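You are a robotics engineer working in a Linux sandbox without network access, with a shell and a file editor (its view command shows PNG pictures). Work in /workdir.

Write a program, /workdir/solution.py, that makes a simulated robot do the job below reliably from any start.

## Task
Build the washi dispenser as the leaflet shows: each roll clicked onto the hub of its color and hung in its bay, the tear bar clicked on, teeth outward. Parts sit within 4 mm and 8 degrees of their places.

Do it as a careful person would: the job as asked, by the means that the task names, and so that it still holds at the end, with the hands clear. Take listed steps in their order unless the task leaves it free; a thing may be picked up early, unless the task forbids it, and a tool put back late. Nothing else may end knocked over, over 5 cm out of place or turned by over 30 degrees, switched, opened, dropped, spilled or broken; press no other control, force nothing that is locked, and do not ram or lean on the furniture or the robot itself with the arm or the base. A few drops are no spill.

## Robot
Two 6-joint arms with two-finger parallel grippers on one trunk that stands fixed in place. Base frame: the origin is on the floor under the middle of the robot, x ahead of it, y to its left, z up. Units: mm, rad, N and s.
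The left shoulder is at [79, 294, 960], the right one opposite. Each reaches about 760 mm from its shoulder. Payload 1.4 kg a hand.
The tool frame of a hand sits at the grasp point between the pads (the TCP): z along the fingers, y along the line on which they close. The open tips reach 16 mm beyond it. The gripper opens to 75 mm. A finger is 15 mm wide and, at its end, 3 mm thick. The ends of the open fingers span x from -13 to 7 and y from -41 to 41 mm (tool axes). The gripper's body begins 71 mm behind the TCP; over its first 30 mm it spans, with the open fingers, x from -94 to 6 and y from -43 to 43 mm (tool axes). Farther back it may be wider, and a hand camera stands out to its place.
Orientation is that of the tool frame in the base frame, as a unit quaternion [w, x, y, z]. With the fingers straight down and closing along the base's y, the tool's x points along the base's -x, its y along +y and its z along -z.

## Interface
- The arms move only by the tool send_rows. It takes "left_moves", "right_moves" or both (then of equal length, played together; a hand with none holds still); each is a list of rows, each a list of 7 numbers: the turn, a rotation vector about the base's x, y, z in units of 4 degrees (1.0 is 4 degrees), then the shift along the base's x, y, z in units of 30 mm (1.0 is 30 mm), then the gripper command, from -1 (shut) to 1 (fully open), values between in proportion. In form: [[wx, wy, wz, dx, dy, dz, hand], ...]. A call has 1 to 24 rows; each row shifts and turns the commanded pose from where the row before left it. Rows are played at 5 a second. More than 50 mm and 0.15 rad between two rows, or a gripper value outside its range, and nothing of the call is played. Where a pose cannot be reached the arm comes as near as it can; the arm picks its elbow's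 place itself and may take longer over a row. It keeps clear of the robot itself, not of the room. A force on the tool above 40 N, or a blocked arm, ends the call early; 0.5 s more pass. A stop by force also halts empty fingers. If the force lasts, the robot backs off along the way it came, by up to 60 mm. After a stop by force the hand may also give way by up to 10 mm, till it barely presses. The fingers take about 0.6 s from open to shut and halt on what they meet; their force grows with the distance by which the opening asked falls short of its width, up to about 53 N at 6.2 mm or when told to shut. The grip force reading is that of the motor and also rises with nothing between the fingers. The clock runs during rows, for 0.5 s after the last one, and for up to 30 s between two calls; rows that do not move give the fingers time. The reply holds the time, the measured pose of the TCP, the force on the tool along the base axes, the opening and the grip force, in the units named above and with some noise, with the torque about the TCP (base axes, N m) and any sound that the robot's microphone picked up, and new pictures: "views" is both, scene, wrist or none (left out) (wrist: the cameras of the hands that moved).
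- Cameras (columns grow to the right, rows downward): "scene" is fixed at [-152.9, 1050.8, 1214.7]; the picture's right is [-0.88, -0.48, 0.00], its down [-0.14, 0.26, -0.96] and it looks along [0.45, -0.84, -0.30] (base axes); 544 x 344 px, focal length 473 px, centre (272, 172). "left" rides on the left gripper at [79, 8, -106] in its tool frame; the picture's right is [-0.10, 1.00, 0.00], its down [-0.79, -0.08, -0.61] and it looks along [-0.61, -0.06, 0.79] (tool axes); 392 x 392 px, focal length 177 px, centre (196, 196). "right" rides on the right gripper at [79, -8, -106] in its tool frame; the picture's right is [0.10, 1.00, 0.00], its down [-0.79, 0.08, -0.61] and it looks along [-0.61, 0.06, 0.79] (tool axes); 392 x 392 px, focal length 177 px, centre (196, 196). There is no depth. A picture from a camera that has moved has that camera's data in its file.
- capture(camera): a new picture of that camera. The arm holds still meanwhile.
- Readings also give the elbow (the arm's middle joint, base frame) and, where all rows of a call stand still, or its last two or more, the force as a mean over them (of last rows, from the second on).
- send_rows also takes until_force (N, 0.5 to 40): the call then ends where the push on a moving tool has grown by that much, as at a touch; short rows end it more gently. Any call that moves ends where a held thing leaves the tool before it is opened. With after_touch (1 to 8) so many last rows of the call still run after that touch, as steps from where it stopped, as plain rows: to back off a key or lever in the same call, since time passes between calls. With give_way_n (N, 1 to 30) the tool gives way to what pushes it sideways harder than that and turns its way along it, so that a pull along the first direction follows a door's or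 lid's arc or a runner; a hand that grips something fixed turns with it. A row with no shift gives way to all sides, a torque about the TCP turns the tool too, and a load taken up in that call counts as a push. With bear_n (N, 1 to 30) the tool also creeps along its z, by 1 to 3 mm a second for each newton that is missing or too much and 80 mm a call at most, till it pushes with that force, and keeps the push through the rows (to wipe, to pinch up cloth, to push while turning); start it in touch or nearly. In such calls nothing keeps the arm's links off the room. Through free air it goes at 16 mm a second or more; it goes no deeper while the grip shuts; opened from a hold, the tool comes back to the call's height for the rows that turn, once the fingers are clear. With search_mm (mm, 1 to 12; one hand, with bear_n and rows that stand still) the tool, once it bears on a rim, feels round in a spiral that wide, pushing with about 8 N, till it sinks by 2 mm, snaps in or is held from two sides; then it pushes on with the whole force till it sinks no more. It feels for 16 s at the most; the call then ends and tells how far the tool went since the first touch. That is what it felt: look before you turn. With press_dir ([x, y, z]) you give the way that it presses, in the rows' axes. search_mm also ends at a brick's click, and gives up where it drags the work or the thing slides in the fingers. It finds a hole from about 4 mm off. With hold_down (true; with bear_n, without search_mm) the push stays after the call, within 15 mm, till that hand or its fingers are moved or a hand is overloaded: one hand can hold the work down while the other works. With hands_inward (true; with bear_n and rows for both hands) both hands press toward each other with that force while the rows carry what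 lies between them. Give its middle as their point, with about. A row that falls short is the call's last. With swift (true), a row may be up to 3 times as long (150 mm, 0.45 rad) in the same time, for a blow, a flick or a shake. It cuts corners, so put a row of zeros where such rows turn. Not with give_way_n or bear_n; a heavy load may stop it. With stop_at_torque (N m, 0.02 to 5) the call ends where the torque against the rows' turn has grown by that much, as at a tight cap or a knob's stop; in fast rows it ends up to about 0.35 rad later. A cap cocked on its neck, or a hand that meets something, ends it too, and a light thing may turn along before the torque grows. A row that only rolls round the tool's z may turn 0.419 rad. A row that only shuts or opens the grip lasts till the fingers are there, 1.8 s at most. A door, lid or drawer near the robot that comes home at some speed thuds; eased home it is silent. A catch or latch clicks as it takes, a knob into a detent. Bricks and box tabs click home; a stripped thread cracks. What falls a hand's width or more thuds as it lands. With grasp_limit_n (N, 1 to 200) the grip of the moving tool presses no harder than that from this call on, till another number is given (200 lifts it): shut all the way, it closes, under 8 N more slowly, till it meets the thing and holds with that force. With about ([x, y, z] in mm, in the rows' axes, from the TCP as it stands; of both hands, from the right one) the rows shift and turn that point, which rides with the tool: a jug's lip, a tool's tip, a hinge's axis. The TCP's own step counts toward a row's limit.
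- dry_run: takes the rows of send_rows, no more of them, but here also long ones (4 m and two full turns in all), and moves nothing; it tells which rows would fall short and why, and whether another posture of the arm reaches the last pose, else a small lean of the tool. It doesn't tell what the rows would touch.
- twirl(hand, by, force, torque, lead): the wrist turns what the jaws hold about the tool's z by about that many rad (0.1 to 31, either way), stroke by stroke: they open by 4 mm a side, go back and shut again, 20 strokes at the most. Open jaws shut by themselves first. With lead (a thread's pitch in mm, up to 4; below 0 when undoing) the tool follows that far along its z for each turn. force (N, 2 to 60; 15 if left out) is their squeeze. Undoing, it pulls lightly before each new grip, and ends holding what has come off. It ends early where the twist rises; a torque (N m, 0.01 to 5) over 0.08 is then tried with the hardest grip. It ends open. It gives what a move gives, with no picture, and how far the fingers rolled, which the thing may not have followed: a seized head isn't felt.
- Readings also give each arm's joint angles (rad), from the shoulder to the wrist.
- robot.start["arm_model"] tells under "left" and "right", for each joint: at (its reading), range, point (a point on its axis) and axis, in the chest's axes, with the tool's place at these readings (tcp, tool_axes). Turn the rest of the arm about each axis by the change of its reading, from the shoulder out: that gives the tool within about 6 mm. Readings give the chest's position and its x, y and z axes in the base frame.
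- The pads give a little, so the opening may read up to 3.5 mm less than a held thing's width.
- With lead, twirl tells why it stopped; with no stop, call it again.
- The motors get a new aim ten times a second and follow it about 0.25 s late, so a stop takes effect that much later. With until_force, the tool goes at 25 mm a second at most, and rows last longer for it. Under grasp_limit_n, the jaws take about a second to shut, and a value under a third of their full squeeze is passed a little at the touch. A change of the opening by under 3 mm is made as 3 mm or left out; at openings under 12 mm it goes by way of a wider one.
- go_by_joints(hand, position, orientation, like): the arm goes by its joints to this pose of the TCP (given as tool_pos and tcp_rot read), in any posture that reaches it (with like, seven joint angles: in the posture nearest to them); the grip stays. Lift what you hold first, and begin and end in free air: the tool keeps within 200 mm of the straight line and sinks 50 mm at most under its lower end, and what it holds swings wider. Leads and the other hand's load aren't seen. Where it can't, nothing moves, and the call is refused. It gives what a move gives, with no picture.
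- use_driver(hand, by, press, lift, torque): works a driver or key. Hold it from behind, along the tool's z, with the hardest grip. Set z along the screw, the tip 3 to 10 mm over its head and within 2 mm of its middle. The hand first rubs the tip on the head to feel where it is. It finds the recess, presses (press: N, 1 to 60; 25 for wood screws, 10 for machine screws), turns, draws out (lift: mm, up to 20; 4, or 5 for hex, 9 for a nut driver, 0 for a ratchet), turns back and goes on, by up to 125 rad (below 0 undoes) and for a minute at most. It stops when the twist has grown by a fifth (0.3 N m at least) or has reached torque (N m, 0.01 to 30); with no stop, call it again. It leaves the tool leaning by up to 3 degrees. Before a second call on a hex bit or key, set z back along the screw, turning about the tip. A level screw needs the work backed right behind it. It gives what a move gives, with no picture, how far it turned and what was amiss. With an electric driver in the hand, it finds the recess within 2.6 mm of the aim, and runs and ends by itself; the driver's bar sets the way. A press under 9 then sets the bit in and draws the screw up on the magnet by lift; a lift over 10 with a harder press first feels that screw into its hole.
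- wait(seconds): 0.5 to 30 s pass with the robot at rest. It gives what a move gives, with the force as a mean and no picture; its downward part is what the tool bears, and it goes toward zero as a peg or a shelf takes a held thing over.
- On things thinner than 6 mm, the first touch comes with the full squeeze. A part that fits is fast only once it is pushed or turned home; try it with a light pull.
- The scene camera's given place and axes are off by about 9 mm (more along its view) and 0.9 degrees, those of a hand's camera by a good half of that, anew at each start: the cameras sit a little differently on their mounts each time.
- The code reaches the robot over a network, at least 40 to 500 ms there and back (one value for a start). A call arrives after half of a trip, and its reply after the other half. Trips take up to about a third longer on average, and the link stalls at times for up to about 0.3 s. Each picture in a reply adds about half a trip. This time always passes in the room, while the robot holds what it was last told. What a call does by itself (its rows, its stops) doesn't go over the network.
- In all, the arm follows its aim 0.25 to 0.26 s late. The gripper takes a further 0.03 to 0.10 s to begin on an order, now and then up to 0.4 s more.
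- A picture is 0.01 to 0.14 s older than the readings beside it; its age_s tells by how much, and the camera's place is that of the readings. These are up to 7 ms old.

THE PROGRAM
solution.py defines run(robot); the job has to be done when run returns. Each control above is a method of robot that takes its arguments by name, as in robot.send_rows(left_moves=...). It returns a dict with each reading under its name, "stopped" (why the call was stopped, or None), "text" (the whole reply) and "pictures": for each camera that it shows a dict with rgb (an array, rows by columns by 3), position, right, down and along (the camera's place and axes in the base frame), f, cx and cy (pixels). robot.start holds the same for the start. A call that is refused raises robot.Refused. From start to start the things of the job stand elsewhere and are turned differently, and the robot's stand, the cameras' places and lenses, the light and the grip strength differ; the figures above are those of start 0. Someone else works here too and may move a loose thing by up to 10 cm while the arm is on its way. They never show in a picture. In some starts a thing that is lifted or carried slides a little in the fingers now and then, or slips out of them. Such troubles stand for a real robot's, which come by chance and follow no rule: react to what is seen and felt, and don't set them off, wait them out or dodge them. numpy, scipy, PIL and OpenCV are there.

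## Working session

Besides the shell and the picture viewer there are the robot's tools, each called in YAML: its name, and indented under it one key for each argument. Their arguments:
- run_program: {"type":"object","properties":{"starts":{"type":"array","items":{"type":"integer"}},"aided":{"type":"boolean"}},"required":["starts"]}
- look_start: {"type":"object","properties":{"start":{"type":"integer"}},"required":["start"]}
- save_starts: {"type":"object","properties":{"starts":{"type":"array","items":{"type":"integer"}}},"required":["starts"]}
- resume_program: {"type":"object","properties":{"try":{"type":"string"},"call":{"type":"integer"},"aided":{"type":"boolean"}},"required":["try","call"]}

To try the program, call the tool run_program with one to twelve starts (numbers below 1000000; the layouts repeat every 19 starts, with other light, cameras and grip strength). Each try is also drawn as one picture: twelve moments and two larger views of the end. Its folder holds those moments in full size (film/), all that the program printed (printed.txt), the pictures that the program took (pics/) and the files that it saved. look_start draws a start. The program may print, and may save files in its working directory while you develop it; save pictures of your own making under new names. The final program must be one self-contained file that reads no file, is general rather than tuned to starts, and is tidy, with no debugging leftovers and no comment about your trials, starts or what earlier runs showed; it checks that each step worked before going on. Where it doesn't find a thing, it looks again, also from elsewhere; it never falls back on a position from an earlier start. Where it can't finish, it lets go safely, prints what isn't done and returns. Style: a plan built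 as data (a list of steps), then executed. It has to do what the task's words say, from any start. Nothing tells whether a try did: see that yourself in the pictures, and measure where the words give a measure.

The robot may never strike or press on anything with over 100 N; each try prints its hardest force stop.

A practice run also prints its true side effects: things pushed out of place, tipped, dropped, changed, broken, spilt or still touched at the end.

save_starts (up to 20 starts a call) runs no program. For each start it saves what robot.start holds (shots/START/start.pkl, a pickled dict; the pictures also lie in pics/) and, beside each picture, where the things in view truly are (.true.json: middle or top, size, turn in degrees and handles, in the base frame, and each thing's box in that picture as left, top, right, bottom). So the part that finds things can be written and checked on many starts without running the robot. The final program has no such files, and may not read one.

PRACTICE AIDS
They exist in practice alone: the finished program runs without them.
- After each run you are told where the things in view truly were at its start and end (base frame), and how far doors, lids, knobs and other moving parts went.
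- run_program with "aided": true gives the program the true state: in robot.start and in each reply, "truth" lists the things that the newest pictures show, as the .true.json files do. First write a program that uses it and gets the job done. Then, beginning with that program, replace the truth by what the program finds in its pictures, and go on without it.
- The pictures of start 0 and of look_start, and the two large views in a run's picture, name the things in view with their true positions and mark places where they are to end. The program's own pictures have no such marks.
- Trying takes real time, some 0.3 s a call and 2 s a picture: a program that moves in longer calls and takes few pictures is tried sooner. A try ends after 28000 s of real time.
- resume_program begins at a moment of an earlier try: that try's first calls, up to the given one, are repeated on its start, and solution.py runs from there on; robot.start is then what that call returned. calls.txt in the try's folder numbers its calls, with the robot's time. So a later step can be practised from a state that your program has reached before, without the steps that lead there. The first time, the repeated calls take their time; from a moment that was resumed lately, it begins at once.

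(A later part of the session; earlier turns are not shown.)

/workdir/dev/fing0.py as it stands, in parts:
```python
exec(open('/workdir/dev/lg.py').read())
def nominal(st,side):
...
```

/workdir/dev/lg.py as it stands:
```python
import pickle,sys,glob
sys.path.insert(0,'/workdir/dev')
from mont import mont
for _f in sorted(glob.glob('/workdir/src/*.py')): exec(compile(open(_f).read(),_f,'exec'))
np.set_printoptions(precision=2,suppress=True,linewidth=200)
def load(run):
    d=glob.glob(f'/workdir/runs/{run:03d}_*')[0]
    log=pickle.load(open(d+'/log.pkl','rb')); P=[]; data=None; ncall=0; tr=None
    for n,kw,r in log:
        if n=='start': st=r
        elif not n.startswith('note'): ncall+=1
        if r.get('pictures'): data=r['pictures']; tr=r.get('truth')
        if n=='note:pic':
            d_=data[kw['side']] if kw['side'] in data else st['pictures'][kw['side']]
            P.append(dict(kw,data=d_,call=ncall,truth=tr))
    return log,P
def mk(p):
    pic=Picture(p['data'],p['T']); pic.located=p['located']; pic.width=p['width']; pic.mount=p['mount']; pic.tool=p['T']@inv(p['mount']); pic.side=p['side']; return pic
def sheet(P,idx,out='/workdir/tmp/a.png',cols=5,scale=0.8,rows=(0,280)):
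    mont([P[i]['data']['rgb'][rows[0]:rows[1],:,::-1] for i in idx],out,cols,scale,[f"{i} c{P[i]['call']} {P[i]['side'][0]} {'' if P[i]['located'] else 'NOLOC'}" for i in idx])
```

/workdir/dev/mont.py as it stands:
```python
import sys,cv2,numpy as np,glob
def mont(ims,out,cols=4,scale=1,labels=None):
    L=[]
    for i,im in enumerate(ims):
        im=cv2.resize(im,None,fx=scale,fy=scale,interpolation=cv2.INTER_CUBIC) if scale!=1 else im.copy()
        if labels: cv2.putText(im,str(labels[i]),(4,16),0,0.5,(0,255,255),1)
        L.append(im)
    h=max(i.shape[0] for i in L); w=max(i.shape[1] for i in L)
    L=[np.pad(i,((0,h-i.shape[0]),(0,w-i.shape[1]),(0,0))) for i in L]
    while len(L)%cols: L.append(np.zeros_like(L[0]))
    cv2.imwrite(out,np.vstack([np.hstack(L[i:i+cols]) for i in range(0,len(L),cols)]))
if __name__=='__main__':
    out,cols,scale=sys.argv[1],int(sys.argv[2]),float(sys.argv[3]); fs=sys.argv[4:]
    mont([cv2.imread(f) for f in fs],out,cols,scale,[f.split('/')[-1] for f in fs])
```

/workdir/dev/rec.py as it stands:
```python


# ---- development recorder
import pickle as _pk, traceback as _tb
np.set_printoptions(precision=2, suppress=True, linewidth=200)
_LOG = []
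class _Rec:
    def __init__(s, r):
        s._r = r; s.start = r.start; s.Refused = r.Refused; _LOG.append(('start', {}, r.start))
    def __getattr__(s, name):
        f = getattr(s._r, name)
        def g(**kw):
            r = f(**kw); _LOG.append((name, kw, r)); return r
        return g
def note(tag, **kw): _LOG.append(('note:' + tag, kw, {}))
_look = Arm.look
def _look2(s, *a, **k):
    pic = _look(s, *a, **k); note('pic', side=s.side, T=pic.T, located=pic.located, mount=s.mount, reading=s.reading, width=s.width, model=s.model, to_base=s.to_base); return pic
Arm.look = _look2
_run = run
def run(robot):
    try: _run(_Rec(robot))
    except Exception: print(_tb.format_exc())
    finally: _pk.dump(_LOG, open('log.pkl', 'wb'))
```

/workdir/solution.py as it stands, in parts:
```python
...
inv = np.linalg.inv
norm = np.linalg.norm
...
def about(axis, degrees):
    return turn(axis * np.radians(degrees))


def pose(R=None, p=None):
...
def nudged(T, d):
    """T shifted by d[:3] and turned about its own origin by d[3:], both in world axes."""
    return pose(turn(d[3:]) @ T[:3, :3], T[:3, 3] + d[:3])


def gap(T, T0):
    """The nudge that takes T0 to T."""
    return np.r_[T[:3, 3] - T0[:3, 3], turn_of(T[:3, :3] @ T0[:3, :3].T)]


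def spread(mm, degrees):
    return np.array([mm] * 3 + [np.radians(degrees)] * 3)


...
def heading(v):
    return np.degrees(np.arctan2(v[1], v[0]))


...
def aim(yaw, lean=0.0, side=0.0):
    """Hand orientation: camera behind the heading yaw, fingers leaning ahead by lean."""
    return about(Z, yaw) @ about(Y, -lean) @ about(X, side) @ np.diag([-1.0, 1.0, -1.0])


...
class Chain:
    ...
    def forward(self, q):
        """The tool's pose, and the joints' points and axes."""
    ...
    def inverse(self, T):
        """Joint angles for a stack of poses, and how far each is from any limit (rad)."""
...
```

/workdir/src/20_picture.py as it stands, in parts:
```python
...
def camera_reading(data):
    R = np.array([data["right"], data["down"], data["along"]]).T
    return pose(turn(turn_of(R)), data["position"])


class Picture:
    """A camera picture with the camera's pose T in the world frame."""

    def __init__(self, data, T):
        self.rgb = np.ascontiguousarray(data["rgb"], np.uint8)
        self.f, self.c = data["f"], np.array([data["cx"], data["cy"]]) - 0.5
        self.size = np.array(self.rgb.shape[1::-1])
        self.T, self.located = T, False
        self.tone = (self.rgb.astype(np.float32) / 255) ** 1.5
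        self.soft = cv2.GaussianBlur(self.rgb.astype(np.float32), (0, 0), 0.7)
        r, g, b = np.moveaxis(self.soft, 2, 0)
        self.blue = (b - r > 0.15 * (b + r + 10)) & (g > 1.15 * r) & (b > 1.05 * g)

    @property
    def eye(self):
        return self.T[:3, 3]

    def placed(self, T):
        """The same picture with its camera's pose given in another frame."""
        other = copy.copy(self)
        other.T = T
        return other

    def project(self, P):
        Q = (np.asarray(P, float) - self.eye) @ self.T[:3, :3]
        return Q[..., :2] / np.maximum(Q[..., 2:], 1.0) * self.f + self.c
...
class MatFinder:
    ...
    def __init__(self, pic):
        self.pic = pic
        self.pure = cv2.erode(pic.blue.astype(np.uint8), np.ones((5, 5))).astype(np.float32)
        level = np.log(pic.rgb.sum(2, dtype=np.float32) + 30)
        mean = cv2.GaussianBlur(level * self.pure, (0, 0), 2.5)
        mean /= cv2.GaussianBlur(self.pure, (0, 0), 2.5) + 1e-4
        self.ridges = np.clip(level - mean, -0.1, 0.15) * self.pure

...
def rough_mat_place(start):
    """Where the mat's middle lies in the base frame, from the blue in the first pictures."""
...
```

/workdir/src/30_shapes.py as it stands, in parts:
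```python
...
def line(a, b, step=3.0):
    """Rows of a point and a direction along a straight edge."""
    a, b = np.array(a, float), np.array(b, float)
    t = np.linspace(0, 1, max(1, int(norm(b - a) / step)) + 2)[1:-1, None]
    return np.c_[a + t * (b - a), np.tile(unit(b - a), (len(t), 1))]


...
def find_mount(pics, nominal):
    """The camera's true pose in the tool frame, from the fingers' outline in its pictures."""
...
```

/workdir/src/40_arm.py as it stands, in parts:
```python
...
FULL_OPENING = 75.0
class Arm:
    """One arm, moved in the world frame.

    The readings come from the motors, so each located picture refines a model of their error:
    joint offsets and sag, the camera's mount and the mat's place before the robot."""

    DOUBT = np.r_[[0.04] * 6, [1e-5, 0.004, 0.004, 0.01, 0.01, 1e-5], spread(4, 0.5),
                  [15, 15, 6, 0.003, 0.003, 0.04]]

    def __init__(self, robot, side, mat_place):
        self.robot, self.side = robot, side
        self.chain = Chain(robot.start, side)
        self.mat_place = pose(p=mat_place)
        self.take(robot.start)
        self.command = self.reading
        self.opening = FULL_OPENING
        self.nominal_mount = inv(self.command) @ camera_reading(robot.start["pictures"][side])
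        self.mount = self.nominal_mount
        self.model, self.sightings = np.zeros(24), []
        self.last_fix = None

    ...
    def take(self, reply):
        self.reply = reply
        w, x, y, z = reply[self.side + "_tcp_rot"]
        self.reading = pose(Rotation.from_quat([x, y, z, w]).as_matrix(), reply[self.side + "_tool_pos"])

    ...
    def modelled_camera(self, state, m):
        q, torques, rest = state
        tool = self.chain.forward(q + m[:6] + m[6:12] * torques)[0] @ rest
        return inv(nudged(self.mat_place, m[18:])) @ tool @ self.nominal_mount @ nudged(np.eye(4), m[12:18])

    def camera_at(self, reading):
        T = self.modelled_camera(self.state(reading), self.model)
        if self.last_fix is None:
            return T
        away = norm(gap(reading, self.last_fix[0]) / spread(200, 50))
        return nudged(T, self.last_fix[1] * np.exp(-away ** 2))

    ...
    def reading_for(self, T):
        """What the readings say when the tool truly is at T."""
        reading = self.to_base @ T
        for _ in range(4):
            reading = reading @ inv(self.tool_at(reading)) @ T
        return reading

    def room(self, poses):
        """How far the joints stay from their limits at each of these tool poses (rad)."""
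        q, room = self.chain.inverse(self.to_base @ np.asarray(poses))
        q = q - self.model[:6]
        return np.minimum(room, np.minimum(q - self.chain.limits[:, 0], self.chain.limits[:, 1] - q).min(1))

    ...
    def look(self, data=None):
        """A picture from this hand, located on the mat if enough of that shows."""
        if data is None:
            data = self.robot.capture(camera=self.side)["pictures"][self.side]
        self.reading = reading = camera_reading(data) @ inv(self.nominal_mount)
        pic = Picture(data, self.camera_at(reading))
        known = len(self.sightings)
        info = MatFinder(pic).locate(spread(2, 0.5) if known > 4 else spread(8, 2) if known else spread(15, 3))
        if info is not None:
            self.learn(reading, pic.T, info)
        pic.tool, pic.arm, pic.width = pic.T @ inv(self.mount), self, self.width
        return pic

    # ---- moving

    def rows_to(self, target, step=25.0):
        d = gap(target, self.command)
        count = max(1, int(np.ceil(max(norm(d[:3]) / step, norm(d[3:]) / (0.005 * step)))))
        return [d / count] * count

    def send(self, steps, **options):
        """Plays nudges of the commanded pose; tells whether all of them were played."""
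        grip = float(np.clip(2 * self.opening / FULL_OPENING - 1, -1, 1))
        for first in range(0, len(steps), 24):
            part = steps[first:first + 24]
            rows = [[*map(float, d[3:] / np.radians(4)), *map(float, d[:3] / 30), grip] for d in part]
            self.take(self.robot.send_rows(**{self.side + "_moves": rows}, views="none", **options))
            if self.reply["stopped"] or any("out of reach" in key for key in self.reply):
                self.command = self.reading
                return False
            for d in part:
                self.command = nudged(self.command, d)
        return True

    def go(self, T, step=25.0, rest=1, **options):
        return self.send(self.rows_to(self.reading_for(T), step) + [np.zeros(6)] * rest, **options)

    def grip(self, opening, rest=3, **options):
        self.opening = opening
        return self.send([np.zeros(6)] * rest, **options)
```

```bash
cd /workdir; python3 - <<'E'
s=open('/workdir/src/40_arm.py').read()
s=s.replace("spread(4, 0.5),\n","spread(0.7, 0.4),\n")
s=s.replace("""        self.nominal_mount = inv(self.command) @ camera_reading(robot.start["pictures"][side])
        self.mount = self.nominal_mount
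""","""        first = robot.start["pictures"][side]
        self.nominal_mount = inv(self.command) @ camera_reading(first)
        self.mount = find_mount([Picture(first, None, self)], self.nominal_mount)[0]
""")
s=s.replace("@ tool @ self.nominal_mount @ nudged","@ tool @ self.mount @ nudged")
s=s.replace("pic = Picture(data, self.camera_at(reading))","pic = Picture(data, self.camera_at(reading), self)")
s=s.replace("""        pic.tool, pic.arm, pic.width = pic.T @ inv(self.mount), self, self.width
""","")
s=s[:s.index("    # ---- moving")]+'''    # ---- moving

    def send(self, steps, **options):
        """Plays nudges of the commanded pose; tells whether all of them were played."""
        grip = float(np.clip(2 * self.opening / FULL_OPENING - 1, -1, 1))
        for first in range(0, len(steps), 24):
            part = steps[first:first + 24]
            rows = [[*map(float, d[3:] / np.radians(4)), *map(float, d[:3] / 30), grip] for d in part]
            self.take(self.robot.send_rows(**{self.side + "_moves": rows}, views="none", **options))
            if self.reply["stopped"] or any("out of reach" in key for key in self.reply):
                self.command = self.reading
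                return False
            for d in part:
                self.command = nudged(self.command, d)
        return True

    def follow(self, poses, step=30.0, **options):
        """Moves the tool through these poses; a repeated pose is a pause."""
        steps, last = [], self.command
        for T in poses:
            target = self.reading_for(T)
            d, last = gap(target, last), target
            count = max(1, int(np.ceil(max(norm(d[:3]) / step, norm(d[3:]) / min(0.005 * step, 0.14)))))
            steps += [d / count] * count
        return self.send(steps, **options)

    def way(self, A, B):
        """Tool poses from A to B with the joints turning evenly, but no lower than the straight line."""
        a, b = self.chain.inverse(self.to_base @ np.array([A, B]))[0]
        count = int(max(norm(A[:3, 3] - B[:3, 3]) / 22, np.abs(a - b).sum() / 0.15)) + 1
        poses = []
        for t in np.arange(1, count) / count:
            T = inv(self.to_base) @ self.chain.forward(a + t * (b - a))[0]
            T[2, 3] = max(T[2, 3], A[2, 3] + t * (B[2, 3] - A[2, 3]))
            poses.append(T)
        return poses + [B]

    def grip(self, opening, rest=3, **options):
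        self.opening = opening
        return self.send([np.zeros(6)] * rest, **options)

    def radial(self, p):
        return heading(np.asarray(p) - self.shoulder)

    def vantage(self, target, yaw, lean, distance):
        """The tool pose from which the camera sees the target well clear of the fingers."""
        R = aim(yaw, lean)
        sight = R @ about(Y, -15) @ Z
        return pose(R, np.asarray(target) - sight * distance - R @ self.mount[:3, 3])
'''
open('/workdir/src/40_arm.py','w').write(s)
s=open('/workdir/src/20_picture.py').read()
s=s.replace("""    def __init__(self, data, T):
        self.rgb""","""    def __init__(self, data, T, arm=None):
        if arm:
            self.side, self.mount, self.width = arm.side, arm.mount, arm.width
        self.rgb""")
s=s.replace("""    def placed(self, T):""","""    @property
    def tool(self):
        return self.T @ inv(self.mount)

    def placed(self, T):""")
open('/workdir/src/20_picture.py','w').write(s)
s=open('/workdir/dev/lg.py').read()
s=s.replace("pic.tool=p['T']@inv(p['mount']); ","")
open('/workdir/dev/lg.py','w').write(s)
E
cat > dev/e4.py <<'E'

SURVEY = [((-30, 230), 0, 0, 300), ((70, 230), 35, 10, 270), ((-70, 150), -35, -10, 250), ((-50, 30), 30, -5, 260), ((80, 60), -15, 15, 260)]
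def survey(arm):
    s = 1 if arm.side == 'left' else -1
    pics = [arm.look(arm.robot.start['pictures'][arm.side])]; print(arm.side, 'start', pics[0].located)
    for (x, y), swing, lean, d in SURVEY:
        p = np.array([x, s * y, 0.0])
        for more in range(0, 45, 5):
            T = arm.vantage(p, arm.radial(p) + s * swing, lean + more, d)
            if arm.room([T])[0] > 0.12: break
        else: print('no view'); continue
        ok = arm.follow(arm.way(arm.tool, T) + [T, T]); T0 = arm.camera_at(arm.reading)
        pic = arm.look(); pics.append(pic)
        print(ok, more, T[:3, 3], pic.located, gap(pic.T, T0) / spread(1, 1))
    T = inv(arm.to_base) @ pose(aim(15 * s), [300, 420 * s, 950])
    arm.follow(arm.way(arm.tool, T))
def run(robot):
    mp = rough_mat_place(robot.start)
    L, R = Arm(robot, 'left', mp), Arm(robot, 'right', mp)
    for a in (R, L):
        s = 1 if a.side == 'left' else -1
        a.follow(a.way(a.tool, inv(a.to_base) @ pose(aim(15 * s), [300, 420 * s, 950])))
    survey(L); survey(R)
E
sed -i "s/pics = \[arm.look(arm.robot.start\['pictures'\]\[arm.side\])\]; print(arm.side, 'start', pics\[0\].located)/pics = []/" dev/e4.py
cat src/*.py dev/e4.py dev/rec.py > solution.py
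```

```text
(no output)
```

run_program:
  starts: [0,1,2,3,4,5,6,7,8,9]
  aided: true

```text
start 0: the program ran to its end; ended at 0 s after 0 calls; force stops 0; side effects: none; picture: runs/007_start0/film.png
truly, at the start (base frame, mm): dispenser stand middle [550.0, 53.0, 774.0], turned 91.0 degrees; pink hub middle [378.0, 125.0, 762.0], turned -67.0 degrees; yellow hub middle [455.0, 381.0, 762.0], turned 1.0 degrees; green hub middle [444.0, 125.0, 762.0], turned -92.0 degrees; purple hub middle [376.0, -2.0, 762.0], turned -79.0 degrees; pink washi roll middle [530.0, -245.0, 755.0], turned 21.0 degrees; yellow washi roll middle [433.0, -251.0, 755.0], turned -164.0 degrees; green washi roll middle [347.0, -120.0, 755.0], turned 67.0 degrees; purple washi roll middle [509.0, -69.0, 755.0], turned 105.0 degrees; tear bar middle [593.0, -150.0, 752.0], turned -84.0 degrees; mounting board middle [450.0, -630.0, 901.0], turned -90.0 degrees; hub holder middle [510.0, 260.0, 752.0], turned -90.0 degrees; blue work mat middle [470.0, 55.0, 744.0], turned -90.0 degrees; cats drawer middle [474.0, -713.0, 770.0], slid to 0.0 (shut 0.0, open 302.0); glue tin middle [650.0, -630.0, 909.0], turned 180.0 degrees
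truly, at the end (base frame, mm): dispenser stand middle [550.0, 53.0, 774.0], turned 91.0 degrees; pink hub middle [378.0, 125.0, 762.0], turned -67.0 degrees; yellow hub middle [455.0, 381.0, 762.0], turned 1.0 degrees; green hub middle [444.0, 125.0, 762.0], turned -92.0 degrees; purple hub middle [376.0, -2.0, 762.0], turned -79.0 degrees; pink washi roll middle [530.0, -245.0, 755.0], turned 21.0 degrees; yellow washi roll middle [433.0, -251.0, 755.0], turned -164.0 degrees; green washi roll middle [347.0, -120.0, 755.0], turned 67.0 degrees; purple washi roll middle [509.0, -69.0, 755.0], turned 105.0 degrees; tear bar middle [593.0, -150.0, 752.0], turned -84.0 degrees; mounting board middle [450.0, -630.0, 901.0], turned -90.0 degrees; hub holder middle [510.0, 260.0, 752.0], turned -90.0 degrees; blue work mat middle [470.0, 55.0, 744.0], turned -90.0 degrees; cats drawer middle [474.0, -713.0, 770.0], slid to 0.0 (shut 0.0, open 302.0); glue tin middle [650.0, -630.0, 909.0], turned 180.0 degrees
truly, parts that move: cats drawer slides from 0 (shut) to 302 (open) mm: 0 at the start, 0 to 0 on the way, 0 at the end
Traceback (most recent call last):
  File "solution.py", line 750, in run
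    try: _run(_Rec(robot))
         ~~~~^^^^^^^^^^^^^
  File "solution.py", line 724, in run
    L, R = Arm(robot, 'left', mp), Arm(robot, 'right', mp)
           ~~~^^^^^^^^^^^^^^^^^^^
  File "solution.py", line 571, in __init__
    self.mount = find_mount([Picture(first, None, self)], self.nominal_mount)[0]
                             ~~~~~~~^^^^^^^^^^^^^^^^^^^
  File "solution.py", line 192, in __init__
    self.side, self.mount, self.width = arm.side, arm.mount, arm.width
                                                  ^^^^^^^^^
AttributeError: 'Arm' object has no attribute 'mount'

start 1: the program ran to its end; ended at 0 s after 0 calls; force stops 0; side effects: none; picture: runs/007_start1/film.png
truly, at the start (base frame, mm): dispenser stand middle [536.0, -79.0, 774.0], turned 63.0 degrees; pink hub middle [556.0, 227.0, 764.0], turned -78.0 degrees; yellow hub middle [421.0, 125.0, 762.0], turned -8.0 degrees; green hub middle [574.0, 58.0, 762.0], turned 109.0 degrees; purple hub middle [476.0, 229.0, 763.0], turned -83.0 degrees; pink washi roll middle [390.0, -353.0, 755.0], turned 54.0 degrees; yellow washi roll middle [406.0, -143.0, 755.0], turned 144.0 degrees; green washi roll middle [502.0, -358.0, 755.0], turned -51.0 degrees; purple washi roll middle [489.0, -257.0, 755.0], turned -165.0 degrees; tear bar middle [656.0, -50.0, 752.0], turned -84.0 degrees; blue work mat middle [509.0, -54.0, 744.0], turned -88.0 degrees
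truly, at the end (base frame, mm): dispenser stand middle [536.0, -79.0, 774.0], turned 63.0 degrees; pink hub middle [556.0, 227.0, 764.0], turned -78.0 degrees; yellow hub middle [421.0, 125.0, 762.0], turned -8.0 degrees; green hub middle [574.0, 58.0, 762.0], turned 109.0 degrees; purple hub middle [476.0, 229.0, 763.0], turned -83.0 degrees; pink washi roll middle [390.0, -353.0, 755.0], turned 54.0 degrees; yellow washi roll middle [406.0, -143.0, 755.0], turned 144.0 degrees; green washi roll middle [502.0, -358.0, 755.0], turned -51.0 degrees; purple washi roll middle [489.0, -257.0, 755.0], turned -165.0 degrees; tear bar middle [656.0, -50.0, 752.0], turned -84.0 degrees; blue work mat middle [509.0, -54.0, 744.0], turned -88.0 degrees
Traceback (most recent call last):
  File "solution.py", line 750, in run
    try: _run(_Rec(robot))
         ~~~~^^^^^^^^^^^^^
  File "solution.py", line 724, in run
    L, R = Arm(robot, 'left', mp), Arm(robot, 'right', mp)
           ~~~^^^^^^^^^^^^^^^^^^^
  File "solution.py", line 571, in __init__
    self.mount = find_mount([Picture(first, None, self)], self.nominal_mount)[0]
                             ~~~~~~~^^^^^^^^^^^^^^^^^^^
  File "solution.py", line 192, in __init__
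    self.side, self.mount, self.width = arm.side, arm.mount, arm.width
                                                  ^^^^^^^^^
AttributeError: 'Arm' object has no attribute 'mount'

start 2: the program ran to its end; ended at 0 s after 0 calls; force stops 0; side effects: none; picture: runs/007_start2/film.png
truly, at the start (base frame, mm): dispenser stand middle [588.0, 2.0, 774.0], turned 56.0 degrees; pink hub middle [579.0, 290.0, 762.0], turned -50.0 degrees; yellow hub middle [455.0, 128.0, 762.0], turned -65.0 degrees; green hub middle [467.0, 264.0, 762.0], turned -81.0 degrees; purple hub middle [514.0, 137.0, 766.0], turned -91.0 degrees; pink washi roll middle [445.0, -107.0, 755.0], turned -72.0 degrees; yellow washi roll middle [507.0, -138.0, 755.0], turned 87.0 degrees; green washi roll middle [405.0, -242.0, 755.0], turned 40.0 degrees; purple washi roll middle [400.0, -12.0, 755.0], turned 168.0 degrees; tear bar middle [662.0, -195.0, 752.0], turned -95.0 degrees; mounting board middle [500.0, -680.0, 901.0], turned -90.0 degrees
truly, at the end (base frame, mm): dispenser stand middle [588.0, 2.0, 774.0], turned 56.0 degrees; pink hub middle [579.0, 290.0, 762.0], turned -50.0 degrees; yellow hub middle [455.0, 128.0, 762.0], turned -65.0 degrees; green hub middle [467.0, 264.0, 762.0], turned -81.0 degrees; purple hub middle [514.0, 137.0, 766.0], turned -91.0 degrees; pink washi roll middle [445.0, -107.0, 755.0], turned -72.0 degrees; yellow washi roll middle [507.0, -138.0, 755.0], turned 87.0 degrees; green washi roll middle [405.0, -242.0, 755.0], turned 40.0 degrees; purple washi roll middle [400.0, -12.0, 755.0], turned 168.0 degrees; tear bar middle [662.0, -195.0, 752.0], turned -95.0 degrees; mounting board middle [500.0, -680.0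, 901.0], turned -90.0 degrees
Traceback (most recent call last):
  File "solution.py", line 750, in run
    try: _run(_Rec(robot))
         ~~~~^^^^^^^^^^^^^
  File "solution.py", line 724, in run
    L, R = Arm(robot, 'left', mp), Arm(robot, 'right', mp)
           ~~~^^^^^^^^^^^^^^^^^^^
  File "solution.py", line 571, in __init__
    self.mount = find_mount([Picture(first, None, self)], self.nominal_mount)[0]
                             ~~~~~~~^^^^^^^^^^^^^^^^^^^
  File "solution.py", line 192, in __init__
    self.side, self.mount, self.width = arm.side, arm.mount, arm.width
                                                  ^^^^^^^^^
AttributeError: 'Arm' object has no attribute 'mount'

start 3: the program ran to its end; ended at 0 s after 0 calls; force stops 0; side effects: none; picture: runs/007_start3/film.png
truly, at the start (base frame, mm): dispenser stand middle [441.0, -48.0, 774.0], turned -90.0 degrees; pink hub middle [355.0, 159.0, 762.0], turned -83.0 degrees; yellow hub middle [325.0, -80.0, 762.0], turned -123.0 degrees; green hub middle [409.0, 62.0, 762.0], turned 5.0 degrees; purple hub middle [397.0, 237.0, 763.0], turned 31.0 degrees; pink washi roll middle [420.0, -372.0, 755.0], turned 111.0 degrees; yellow washi roll middle [307.0, -201.0, 755.0], turned -47.0 degrees; green washi roll middle [318.0, -268.0, 755.0], turned 0.0 degrees; purple washi roll middle [492.0, -223.0, 755.0], turned -11.0 degrees; tear bar middle [558.0, -58.0, 752.0], turned 84.0 degrees; blue work mat middle [411.0, -48.0, 744.0], turned -90.0 degrees; hub holder middle [453.0, 157.0, 752.0], turned -90.0 degrees; washi dispenser leaflet middle [712.0, -180.0, 873.0], turned -93.0 degrees
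truly, at the end (base frame, mm): dispenser stand middle [441.0, -48.0, 774.0], turned -90.0 degrees; pink hub middle [355.0, 159.0, 762.0], turned -83.0 degrees; yellow hub middle [325.0, -80.0, 762.0], turned -123.0 degrees; green hub middle [409.0, 62.0, 762.0], turned 5.0 degrees; purple hub middle [397.0, 237.0, 763.0], turned 31.0 degrees; pink washi roll middle [420.0, -372.0, 755.0], turned 111.0 degrees; yellow washi roll middle [307.0, -201.0, 755.0], turned -47.0 degrees; green washi roll middle [318.0, -268.0, 755.0], turned 0.0 degrees; purple washi roll middle [492.0, -223.0, 755.0], turned -11.0 degrees; tear bar middle [558.0, -58.0, 752.0], turned 84.0 degrees; blue work mat middle [411.0, -48.0, 744.0], turned -90.0 degrees; hub holder middle [453.0, 157.0, 752.0], turned -90.0 degrees; washi dispenser leaflet middle [712.0, -180.0, 873.0], turned -93.0 degrees
Traceback (most recent call last):
  File "solution.py", line 750, in run
    try: _run(_Rec(robot))
         ~~~~^^^^^^^^^^^^^
  File "solution.py", line 724, in run
    L, R = Arm(robot, 'left', mp), Arm(robot, 'right', mp)
           ~~~^^^^^^^^^^^^^^^^^^^
  File "solution.py", line 571, in __init__
    self.mount = find_mount([Picture(first, None, self)], self.nominal_mount)[0]
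                             ~~~~~~~^^^^^^^^^^^^^^^^^^^
  File "solution.py", line 192, in __init__
    self.side, self.mount, self.width = arm.side, arm.mount, arm.width
                                                  ^^^^^^^^^
AttributeError: 'Arm' object has no attribute 'mount'

start 4: the program ran to its end; ended at 0 s after 0 calls; force stops 0; side effects: none; picture: runs/007_start4/film.png
truly, at the start (base frame, mm): dispenser stand middle [448.0, -65.0, 774.0], turned 90.0 degrees; pink hub middle [473.0, 267.0, 762.0], turned -158.0 degrees; yellow hub middle [291.0, -84.0, 762.0], turned -94.0 degrees; green hub middle [374.0, 46.0, 762.0], turned 28.0 degrees; purple hub middle [306.0, 109.0, 762.0], turned -117.0 degrees; pink washi roll middle [424.0, -379.0, 755.0], turned -34.0 degrees; yellow washi roll middle [351.0, -128.0, 755.0], turned -171.0 degrees; green washi roll middle [281.0, -374.0, 755.0], turned 168.0 degrees; purple washi roll middle [362.0, -226.0, 755.0], turned 0.0 degrees; tear bar middle [549.0, -174.0, 752.0], turned 96.0 degrees; blue work mat middle [407.0, -54.0, 744.0], turned -89.0 degrees; hub holder middle [444.0, 152.0, 752.0], turned -89.0 degrees; washi dispenser leaflet middle [716.0, -142.0, 873.0], turned -90.0 degrees
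truly, at the end (base frame, mm): dispenser stand middle [448.0, -65.0, 774.0], turned 90.0 degrees; pink hub middle [473.0, 267.0, 762.0], turned -158.0 degrees; yellow hub middle [291.0, -84.0, 762.0], turned -94.0 degrees; green hub middle [374.0, 46.0, 762.0], turned 28.0 degrees; purple hub middle [306.0, 109.0, 762.0], turned -117.0 degrees; pink washi roll middle [424.0, -379.0, 755.0], turned -34.0 degrees; yellow washi roll middle [351.0, -128.0, 755.0], turned -171.0 degrees; green washi roll middle [281.0, -374.0, 755.0], turned 168.0 degrees; purple washi roll middle [362.0, -226.0, 755.0], turned 0.0 degrees; tear bar middle [549.0, -174.0, 752.0], turned 96.0 degrees; blue work mat middle [407.0, -54.0, 744.0], turned -89.0 degrees; hub holder middle [444.0, 152.0, 752.0], turned -89.0 degrees; washi dispenser leaflet middle [716.0, -142.0, 873.0], turned -90.0 degrees
Traceback (most recent call last):
  File "solution.py", line 750, in run
    try: _run(_Rec(robot))
         ~~~~^^^^^^^^^^^^^
  File "solution.py", line 724, in run
    L, R = Arm(robot, 'left', mp), Arm(robot, 'right', mp)
           ~~~^^^^^^^^^^^^^^^^^^^
  File "solution.py", line 571, in __init__
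    self.mount = find_mount([Picture(first, None, self)], self.nominal_mount)[0]
                             ~~~~~~~^^^^^^^^^^^^^^^^^^^
  File "solution.py", line 192, in __init__
    self.side, self.mount, self.width = arm.side, arm.mount, arm.width
                                                  ^^^^^^^^^
AttributeError: 'Arm' object has no attribute 'mount'

start 5: the program ran to its end; ended at 0 s after 0 calls; force stops 0; side effects: none; picture: runs/007_start5/film.png
truly, at the start (base frame, mm): dispenser stand middle [430.0, -15.0, 774.0], turned -87.0 degrees; pink hub middle [446.0, 143.0, 763.0], turned -10.0 degrees; yellow hub middle [372.0, 177.0, 763.0], turned 22.0 degrees; green hub middle [361.0, 337.0, 762.0], turned 164.0 degrees; purple hub middle [349.0, 238.0, 762.0], turned 119.0 degrees; pink washi roll middle [336.0, -21.0, 755.0], turned -93.0 degrees; yellow washi roll middle [341.0, -208.0, 755.0], turned -110.0 degrees; green washi roll middle [306.0, -114.0, 755.0], turned -55.0 degrees; purple washi roll middle [435.0, -263.0, 755.0], turned 114.0 degrees; tear bar middle [520.0, -94.0, 752.0], turned 86.0 degrees; blue work mat middle [412.0, 17.0, 744.0], turned -91.0 degrees; hub holder middle [454.0, 221.0, 752.0], turned -91.0 degrees; washi dispenser leaflet middle [732.0, 85.0, 873.0], turned -86.0 degrees
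truly, at the end (base frame, mm): dispenser stand middle [430.0, -15.0, 774.0], turned -87.0 degrees; pink hub middle [446.0, 143.0, 763.0], turned -10.0 degrees; yellow hub middle [372.0, 177.0, 763.0], turned 22.0 degrees; green hub middle [361.0, 337.0, 762.0], turned 164.0 degrees; purple hub middle [349.0, 238.0, 762.0], turned 119.0 degrees; pink washi roll middle [336.0, -21.0, 755.0], turned -93.0 degrees; yellow washi roll middle [341.0, -208.0, 755.0], turned -110.0 degrees; green washi roll middle [306.0, -114.0, 755.0], turned -55.0 degrees; purple washi roll middle [435.0, -263.0, 755.0], turned 114.0 degrees; tear bar middle [520.0, -94.0, 752.0], turned 86.0 degrees; blue work mat middle [412.0, 17.0, 744.0], turned -91.0 degrees; hub holder middle [454.0, 221.0, 752.0], turned -91.0 degrees; washi dispenser leaflet middle [732.0, 85.0, 873.0], turned -86.0 degrees
Traceback (most recent call last):
  File "solution.py", line 750, in run
    try: _run(_Rec(robot))
         ~~~~^^^^^^^^^^^^^
  File "solution.py", line 724, in run
    L, R = Arm(robot, 'left', mp), Arm(robot, 'right', mp)
           ~~~^^^^^^^^^^^^^^^^^^^
  File "solution.py", line 571, in __init__
    self.mount = find_mount([Picture(first, None, self)], self.nominal_mount)[0]
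                             ~~~~~~~^^^^^^^^^^^^^^^^^^^
  File "solution.py", line 192, in __init__
    self.side, self.mount, self.width = arm.side, arm.mount, arm.width
                                                  ^^^^^^^^^
AttributeError: 'Arm' object has no attribute 'mount'

start 6: the program ran to its end; ended at 0 s after 0 calls; force stops 0; side effects: none; picture: runs/007_start6/film.png
truly, at the start (base frame, mm): dispenser stand middle [425.0, -120.0, 774.0], turned -81.0 degrees; pink hub middle [477.0, 162.0, 762.0], turned 114.0 degrees; yellow hub middle [408.0, 159.0, 762.0], turned 4.0 degrees; green hub middle [331.0, 88.0, 762.0], turned 178.0 degrees; purple hub middle [374.0, 26.0, 763.0], turned -153.0 degrees; pink washi roll middle [322.0, -248.0, 755.0], turned 151.0 degrees; yellow washi roll middle [361.0, -454.0, 755.0], turned 12.0 degrees; green washi roll middle [298.0, -459.0, 755.0], turned 180.0 degrees; purple washi roll middle [408.0, -286.0, 755.0], turned 41.0 degrees; tear bar middle [522.0, -361.0, 752.0], turned 88.0 degrees; hub holder middle [454.0, 46.0, 752.0], turned -90.0 degrees; blue work mat middle [413.0, -159.0, 744.0], turned -90.0 degrees; mounting board middle [400.0, -830.0, 901.0], turned -90.0 degrees
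truly, at the end (base frame, mm): dispenser stand middle [425.0, -120.0, 774.0], turned -81.0 degrees; pink hub middle [477.0, 162.0, 762.0], turned 114.0 degrees; yellow hub middle [408.0, 159.0, 762.0], turned 4.0 degrees; green hub middle [331.0, 88.0, 762.0], turned 178.0 degrees; purple hub middle [374.0, 26.0, 763.0], turned -153.0 degrees; pink washi roll middle [322.0, -248.0, 755.0], turned 151.0 degrees; yellow washi roll middle [361.0, -454.0, 755.0], turned 12.0 degrees; green washi roll middle [298.0, -459.0, 755.0], turned 180.0 degrees; purple washi roll middle [408.0, -286.0, 755.0], turned 41.0 degrees; tear bar middle [522.0, -361.0, 752.0], turned 88.0 degrees; hub holder middle [454.0, 46.0, 752.0], turned -90.0 degrees; blue work mat middle [413.0, -159.0, 744.0], turned -90.0 degrees; mounting board middle [400.0, -830.0, 901.0], turned -90.0 degrees
Traceback (most recent call last):
  File "solution.py", line 750, in run
    try: _run(_Rec(robot))
         ~~~~^^^^^^^^^^^^^
  File "solution.py", line 724, in run
    L, R = Arm(robot, 'left', mp), Arm(robot, 'right', mp)
           ~~~^^^^^^^^^^^^^^^^^^^
  File "solution.py", line 571, in __init__
    self.mount = find_mount([Picture(first, None, self)], self.nominal_mount)[0]
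                             ~~~~~~~^^^^^^^^^^^^^^^^^^^
  File "solution.py", line 192, in __init__
    self.side, self.mount, self.width = arm.side, arm.mount, arm.width
                                                  ^^^^^^^^^
AttributeError: 'Arm' object has no attribute 'mount'

start 7: the program ran to its end; ended at 0 s after 0 calls; force stops 0; side effects: none; picture: runs/007_start7/film.png
truly, at the start (base frame, mm): dispenser stand middle [450.0, 5.0, 774.0], turned -90.0 degrees; pink hub middle [365.0, -42.0, 762.0], turned -74.0 degrees; yellow hub middle [367.0, 230.0, 762.0], turned -36.0 degrees; green hub middle [506.0, 112.0, 762.0], turned -160.0 degrees; purple hub middle [445.0, 325.0, 762.0], turned -163.0 degrees; pink washi roll middle [389.0, -289.0, 755.0], turned 126.0 degrees; yellow washi roll middle [337.0, -121.0, 755.0], turned 57.0 degrees; green washi roll middle [318.0, -252.0, 755.0], turned -107.0 degrees; purple washi roll middle [321.0, 83.0, 755.0], turned 95.0 degrees; tear bar middle [542.0, -3.0, 752.0], turned 80.0 degrees; blue work mat middle [420.0, 5.0, 744.0], turned -90.0 degrees; hub holder middle [460.0, 210.0, 752.0], turned -90.0 degrees
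truly, at the end (base frame, mm): dispenser stand middle [450.0, 5.0, 774.0], turned -90.0 degrees; pink hub middle [365.0, -42.0, 762.0], turned -74.0 degrees; yellow hub middle [367.0, 230.0, 762.0], turned -36.0 degrees; green hub middle [506.0, 112.0, 762.0], turned -160.0 degrees; purple hub middle [445.0, 325.0, 762.0], turned -163.0 degrees; pink washi roll middle [389.0, -289.0, 755.0], turned 126.0 degrees; yellow washi roll middle [337.0, -121.0, 755.0], turned 57.0 degrees; green washi roll middle [318.0, -252.0, 755.0], turned -107.0 degrees; purple washi roll middle [321.0, 83.0, 755.0], turned 95.0 degrees; tear bar middle [542.0, -3.0, 752.0], turned 80.0 degrees; blue work mat middle [420.0, 5.0, 744.0], turned -90.0 degrees; hub holder middle [460.0, 210.0, 752.0], turned -90.0 degrees
Traceback (most recent call last):
  File "solution.py", line 750, in run
    try: _run(_Rec(robot))
         ~~~~^^^^^^^^^^^^^
  File "solution.py", line 724, in run
    L, R = Arm(robot, 'left', mp), Arm(robot, 'right', mp)
           ~~~^^^^^^^^^^^^^^^^^^^
  File "solution.py", line 571, in __init__
    self.mount = find_mount([Picture(first, None, self)], self.nominal_mount)[0]
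                             ~~~~~~~^^^^^^^^^^^^^^^^^^^
  File "solution.py", line 192, in __init__
    self.side, self.mount, self.width = arm.side, arm.mount, arm.width
                                                  ^^^^^^^^^
AttributeError: 'Arm' object has no attribute 'mount'

start 8: the program ran to its end; ended at 0 s after 0 calls; force stops 0; side effects: none; picture: runs/007_start8/film.png
truly, at the start (base frame, mm): dispenser stand middle [519.0, -79.0, 774.0], turned 76.0 degrees; pink hub middle [419.0, 132.0, 763.0], turned -2.0 degrees; yellow hub middle [378.0, 204.0, 762.0], turned -134.0 degrees; green hub middle [450.0, 268.0, 762.0], turned -171.0 degrees; purple hub middle [340.0, 80.0, 762.0], turned 31.0 degrees; pink washi roll middle [364.0, -243.0, 755.0], turned -14.0 degrees; yellow washi roll middle [383.0, -81.0, 755.0], turned 65.0 degrees; green washi roll middle [350.0, -362.0, 755.0], turned 71.0 degrees; purple washi roll middle [490.0, -254.0, 755.0], turned -88.0 degrees; tear bar middle [589.0, -256.0, 752.0], turned -83.0 degrees; hub holder middle [496.0, 152.0, 752.0], turned -89.0 degrees; blue work mat middle [461.0, -53.0, 744.0], turned -89.0 degrees
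truly, at the end (base frame, mm): dispenser stand middle [519.0, -79.0, 774.0], turned 76.0 degrees; pink hub middle [419.0, 132.0, 763.0], turned -2.0 degrees; yellow hub middle [378.0, 204.0, 762.0], turned -134.0 degrees; green hub middle [450.0, 268.0, 762.0], turned -171.0 degrees; purple hub middle [340.0, 80.0, 762.0], turned 31.0 degrees; pink washi roll middle [364.0, -243.0, 755.0], turned -14.0 degrees; yellow washi roll middle [383.0, -81.0, 755.0], turned 65.0 degrees; green washi roll middle [350.0, -362.0, 755.0], turned 71.0 degrees; purple washi roll middle [490.0, -254.0, 755.0], turned -88.0 degrees; tear bar middle [589.0, -256.0, 752.0], turned -83.0 degrees; hub holder middle [496.0, 152.0, 752.0], turned -89.0 degrees; blue work mat middle [461.0, -53.0, 744.0], turned -89.0 degrees
Traceback (most recent call last):
  File "solution.py", line 750, in run
    try: _run(_Rec(robot))
         ~~~~^^^^^^^^^^^^^
  File "solution.py", line 724, in run
    L, R = Arm(robot, 'left', mp), Arm(robot, 'right', mp)
           ~~~^^^^^^^^^^^^^^^^^^^
  File "solution.py", line 571, in __init__
    self.mount = find_mount([Picture(first, None, self)], self.nominal_mount)[0]
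                             ~~~~~~~^^^^^^^^^^^^^^^^^^^
  File "solution.py", line 192, in __init__
    self.side, self.mount, self.width = arm.side, arm.mount, arm.width
                                                  ^^^^^^^^^
AttributeError: 'Arm' object has no attribute 'mount'

start 9: the program ran to its end; ended at 0 s after 0 calls; force stops 0; side effects: none; picture: runs/007_start9/film.png
truly, at the start (base frame, mm): dispenser stand middle [435.0, -33.0, 774.0], turned 115.0 degrees; pink hub middle [334.0, 187.0, 762.0], turned -135.0 degrees; yellow hub middle [505.0, 337.0, 762.0], turned 149.0 degrees; green hub middle [393.0, 323.0, 762.0], turned 147.0 degrees; purple hub middle [309.0, 71.0, 762.0], turned -25.0 degrees; pink washi roll middle [444.0, -303.0, 755.0], turned -112.0 degrees; yellow washi roll middle [293.0, -181.0, 755.0], turned -147.0 degrees; green washi roll middle [285.0, -248.0, 755.0], turned -94.0 degrees; purple washi roll middle [317.0, -96.0, 755.0], turned -154.0 degrees; tear bar middle [553.0, -142.0, 752.0], turned -89.0 degrees; blue work mat middle [407.0, 3.0, 744.0], turned -89.0 degrees; hub holder middle [445.0, 209.0, 752.0], turned -89.0 degrees; washi dispenser leaflet middle [728.0, -19.0, 873.0], turned -84.0 degrees
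truly, at the end (base frame, mm): dispenser stand middle [435.0, -33.0, 774.0], turned 115.0 degrees; pink hub middle [334.0, 187.0, 762.0], turned -135.0 degrees; yellow hub middle [505.0, 337.0, 762.0], turned 149.0 degrees; green hub middle [393.0, 323.0, 762.0], turned 147.0 degrees; purple hub middle [309.0, 71.0, 762.0], turned -25.0 degrees; pink washi roll middle [444.0, -303.0, 755.0], turned -112.0 degrees; yellow washi roll middle [293.0, -181.0, 755.0], turned -147.0 degrees; green washi roll middle [285.0, -248.0, 755.0], turned -94.0 degrees; purple washi roll middle [317.0, -96.0, 755.0], turned -154.0 degrees; tear bar middle [553.0, -142.0, 752.0], turned -89.0 degrees; blue work mat middle [407.0, 3.0, 744.0], turned -89.0 degrees; hub holder middle [445.0, 209.0, 752.0], turned -89.0 degrees; washi dispenser leaflet middle [728.0, -19.0, 873.0], turned -84.0 degrees
Traceback (most recent call last):
  File "solution.py", line 750, in run
    try: _run(_Rec(robot))
         ~~~~^^^^^^^^^^^^^
  File "solution.py", line 724, in run
    L, R = Arm(robot, 'left', mp), Arm(robot, 'right', mp)
           ~~~^^^^^^^^^^^^^^^^^^^
  File "solution.py", line 571, in __init__
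    self.mount = find_mount([Picture(first, None, self)], self.nominal_mount)[0]
                             ~~~~~~~^^^^^^^^^^^^^^^^^^^
  File "solution.py", line 192, in __init__
    self.side, self.mount, self.width = arm.side, arm.mount, arm.width
                                                  ^^^^^^^^^
AttributeError: 'Arm' object has no attribute 'mount'
```

```bash
cd /workdir; python3 - <<'E'
s=open('/workdir/src/40_arm.py').read()
s=s.replace("self.nominal_mount = inv(self.command) @ camera_reading(first)","self.mount = self.nominal_mount = inv(self.command) @ camera_reading(first)")
open('/workdir/src/40_arm.py','w').write(s)
E
cat > dev/smoke.py <<'E'
# replays solution.py against a dumb stand-in robot, only to catch coding errors
import pickle,sys,os,numpy as np
from scipy.spatial.transform import Rotation as Ro
st=pickle.load(open(f'/workdir/shots/{sys.argv[1] if len(sys.argv)>1 else 5}/start.pkl','rb'))
class Robot:
    class Refused(Exception): pass
    def __init__(s): s.start=st; s.r={k:v for k,v in st.items() if k!='pictures'}; s.r['stopped']=None
    def send_rows(s,**k):
        s.r=dict(s.r)
        for side in ('left','right'):
            for row in k.get(side+'_moves',[]):
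                w,x,y,z=s.r[side+'_tcp_rot']; x,y,z,w=(Ro.from_rotvec(np.radians(4)*np.array(row[:3]))*Ro.from_quat([x,y,z,w])).as_quat()
                assert np.linalg.norm(row[:3])*np.radians(4)<=0.15 and np.linalg.norm(row[3:6])*30<=50
                s.r[side+'_tcp_rot']=[w,x,y,z]; s.r[side+'_tool_pos']=list(np.array(s.r[side+'_tool_pos'])+30*np.array(row[3:6])); s.r[side+'_width']=37.5*(row[6]+1)
        return s.r
    def capture(s,camera): return {'pictures':{camera:st['pictures'][camera]}}
os.chdir('/workdir/tmp'); g={}; exec(compile(open('/workdir/solution.py').read(),'solution.py','exec'),g); g['run'](Robot())
E
cat src/*.py dev/e4.py dev/rec.py > solution.py; python3 dev/smoke.py | tail -12
```

```text
True 0 [-31.65 220.55 189.78] True [ -68.12 -134.96   39.5     0.08    0.41    6.77]
True 0 [ 56.21 212.29 159.7 ] True [-142.81  -70.33   84.58   -2.14   10.32  -29.71]
True 0 [-60.88 112.59 137.09] True [-94.38 -61.02  80.23  -5.34  -8.47  58.76]
True 5 [-41.76  18.57 151.14] True [-58.67  64.97  78.14   0.09   0.41   8.35]
True 0 [ 52.23  73.04 148.67] True [-160.13  -41.06  104.12    6.23   14.46   40.13]
True 0 [ -28.03 -216.31  186.24] True [-98.86  69.85  37.56  -0.56  -3.07 -16.18]
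True 0 [  62.23 -212.49  157.16] True [-170.08    2.75   82.6     0.68    7.09   23.02]
True 0 [ -62.63 -106.7   132.66] True [-124.24  -10.54   78.25    6.25  -12.23  -64.44]
True 5 [-37.15 -14.32 147.6 ] True [ -88.09 -136.31   76.16   -0.64   -3.06  -13.08]
True 0 [ 54.68 -66.95 146.66] True [-190.98  -29.19  102.13   -5.39   11.14  -45.6 ]
```

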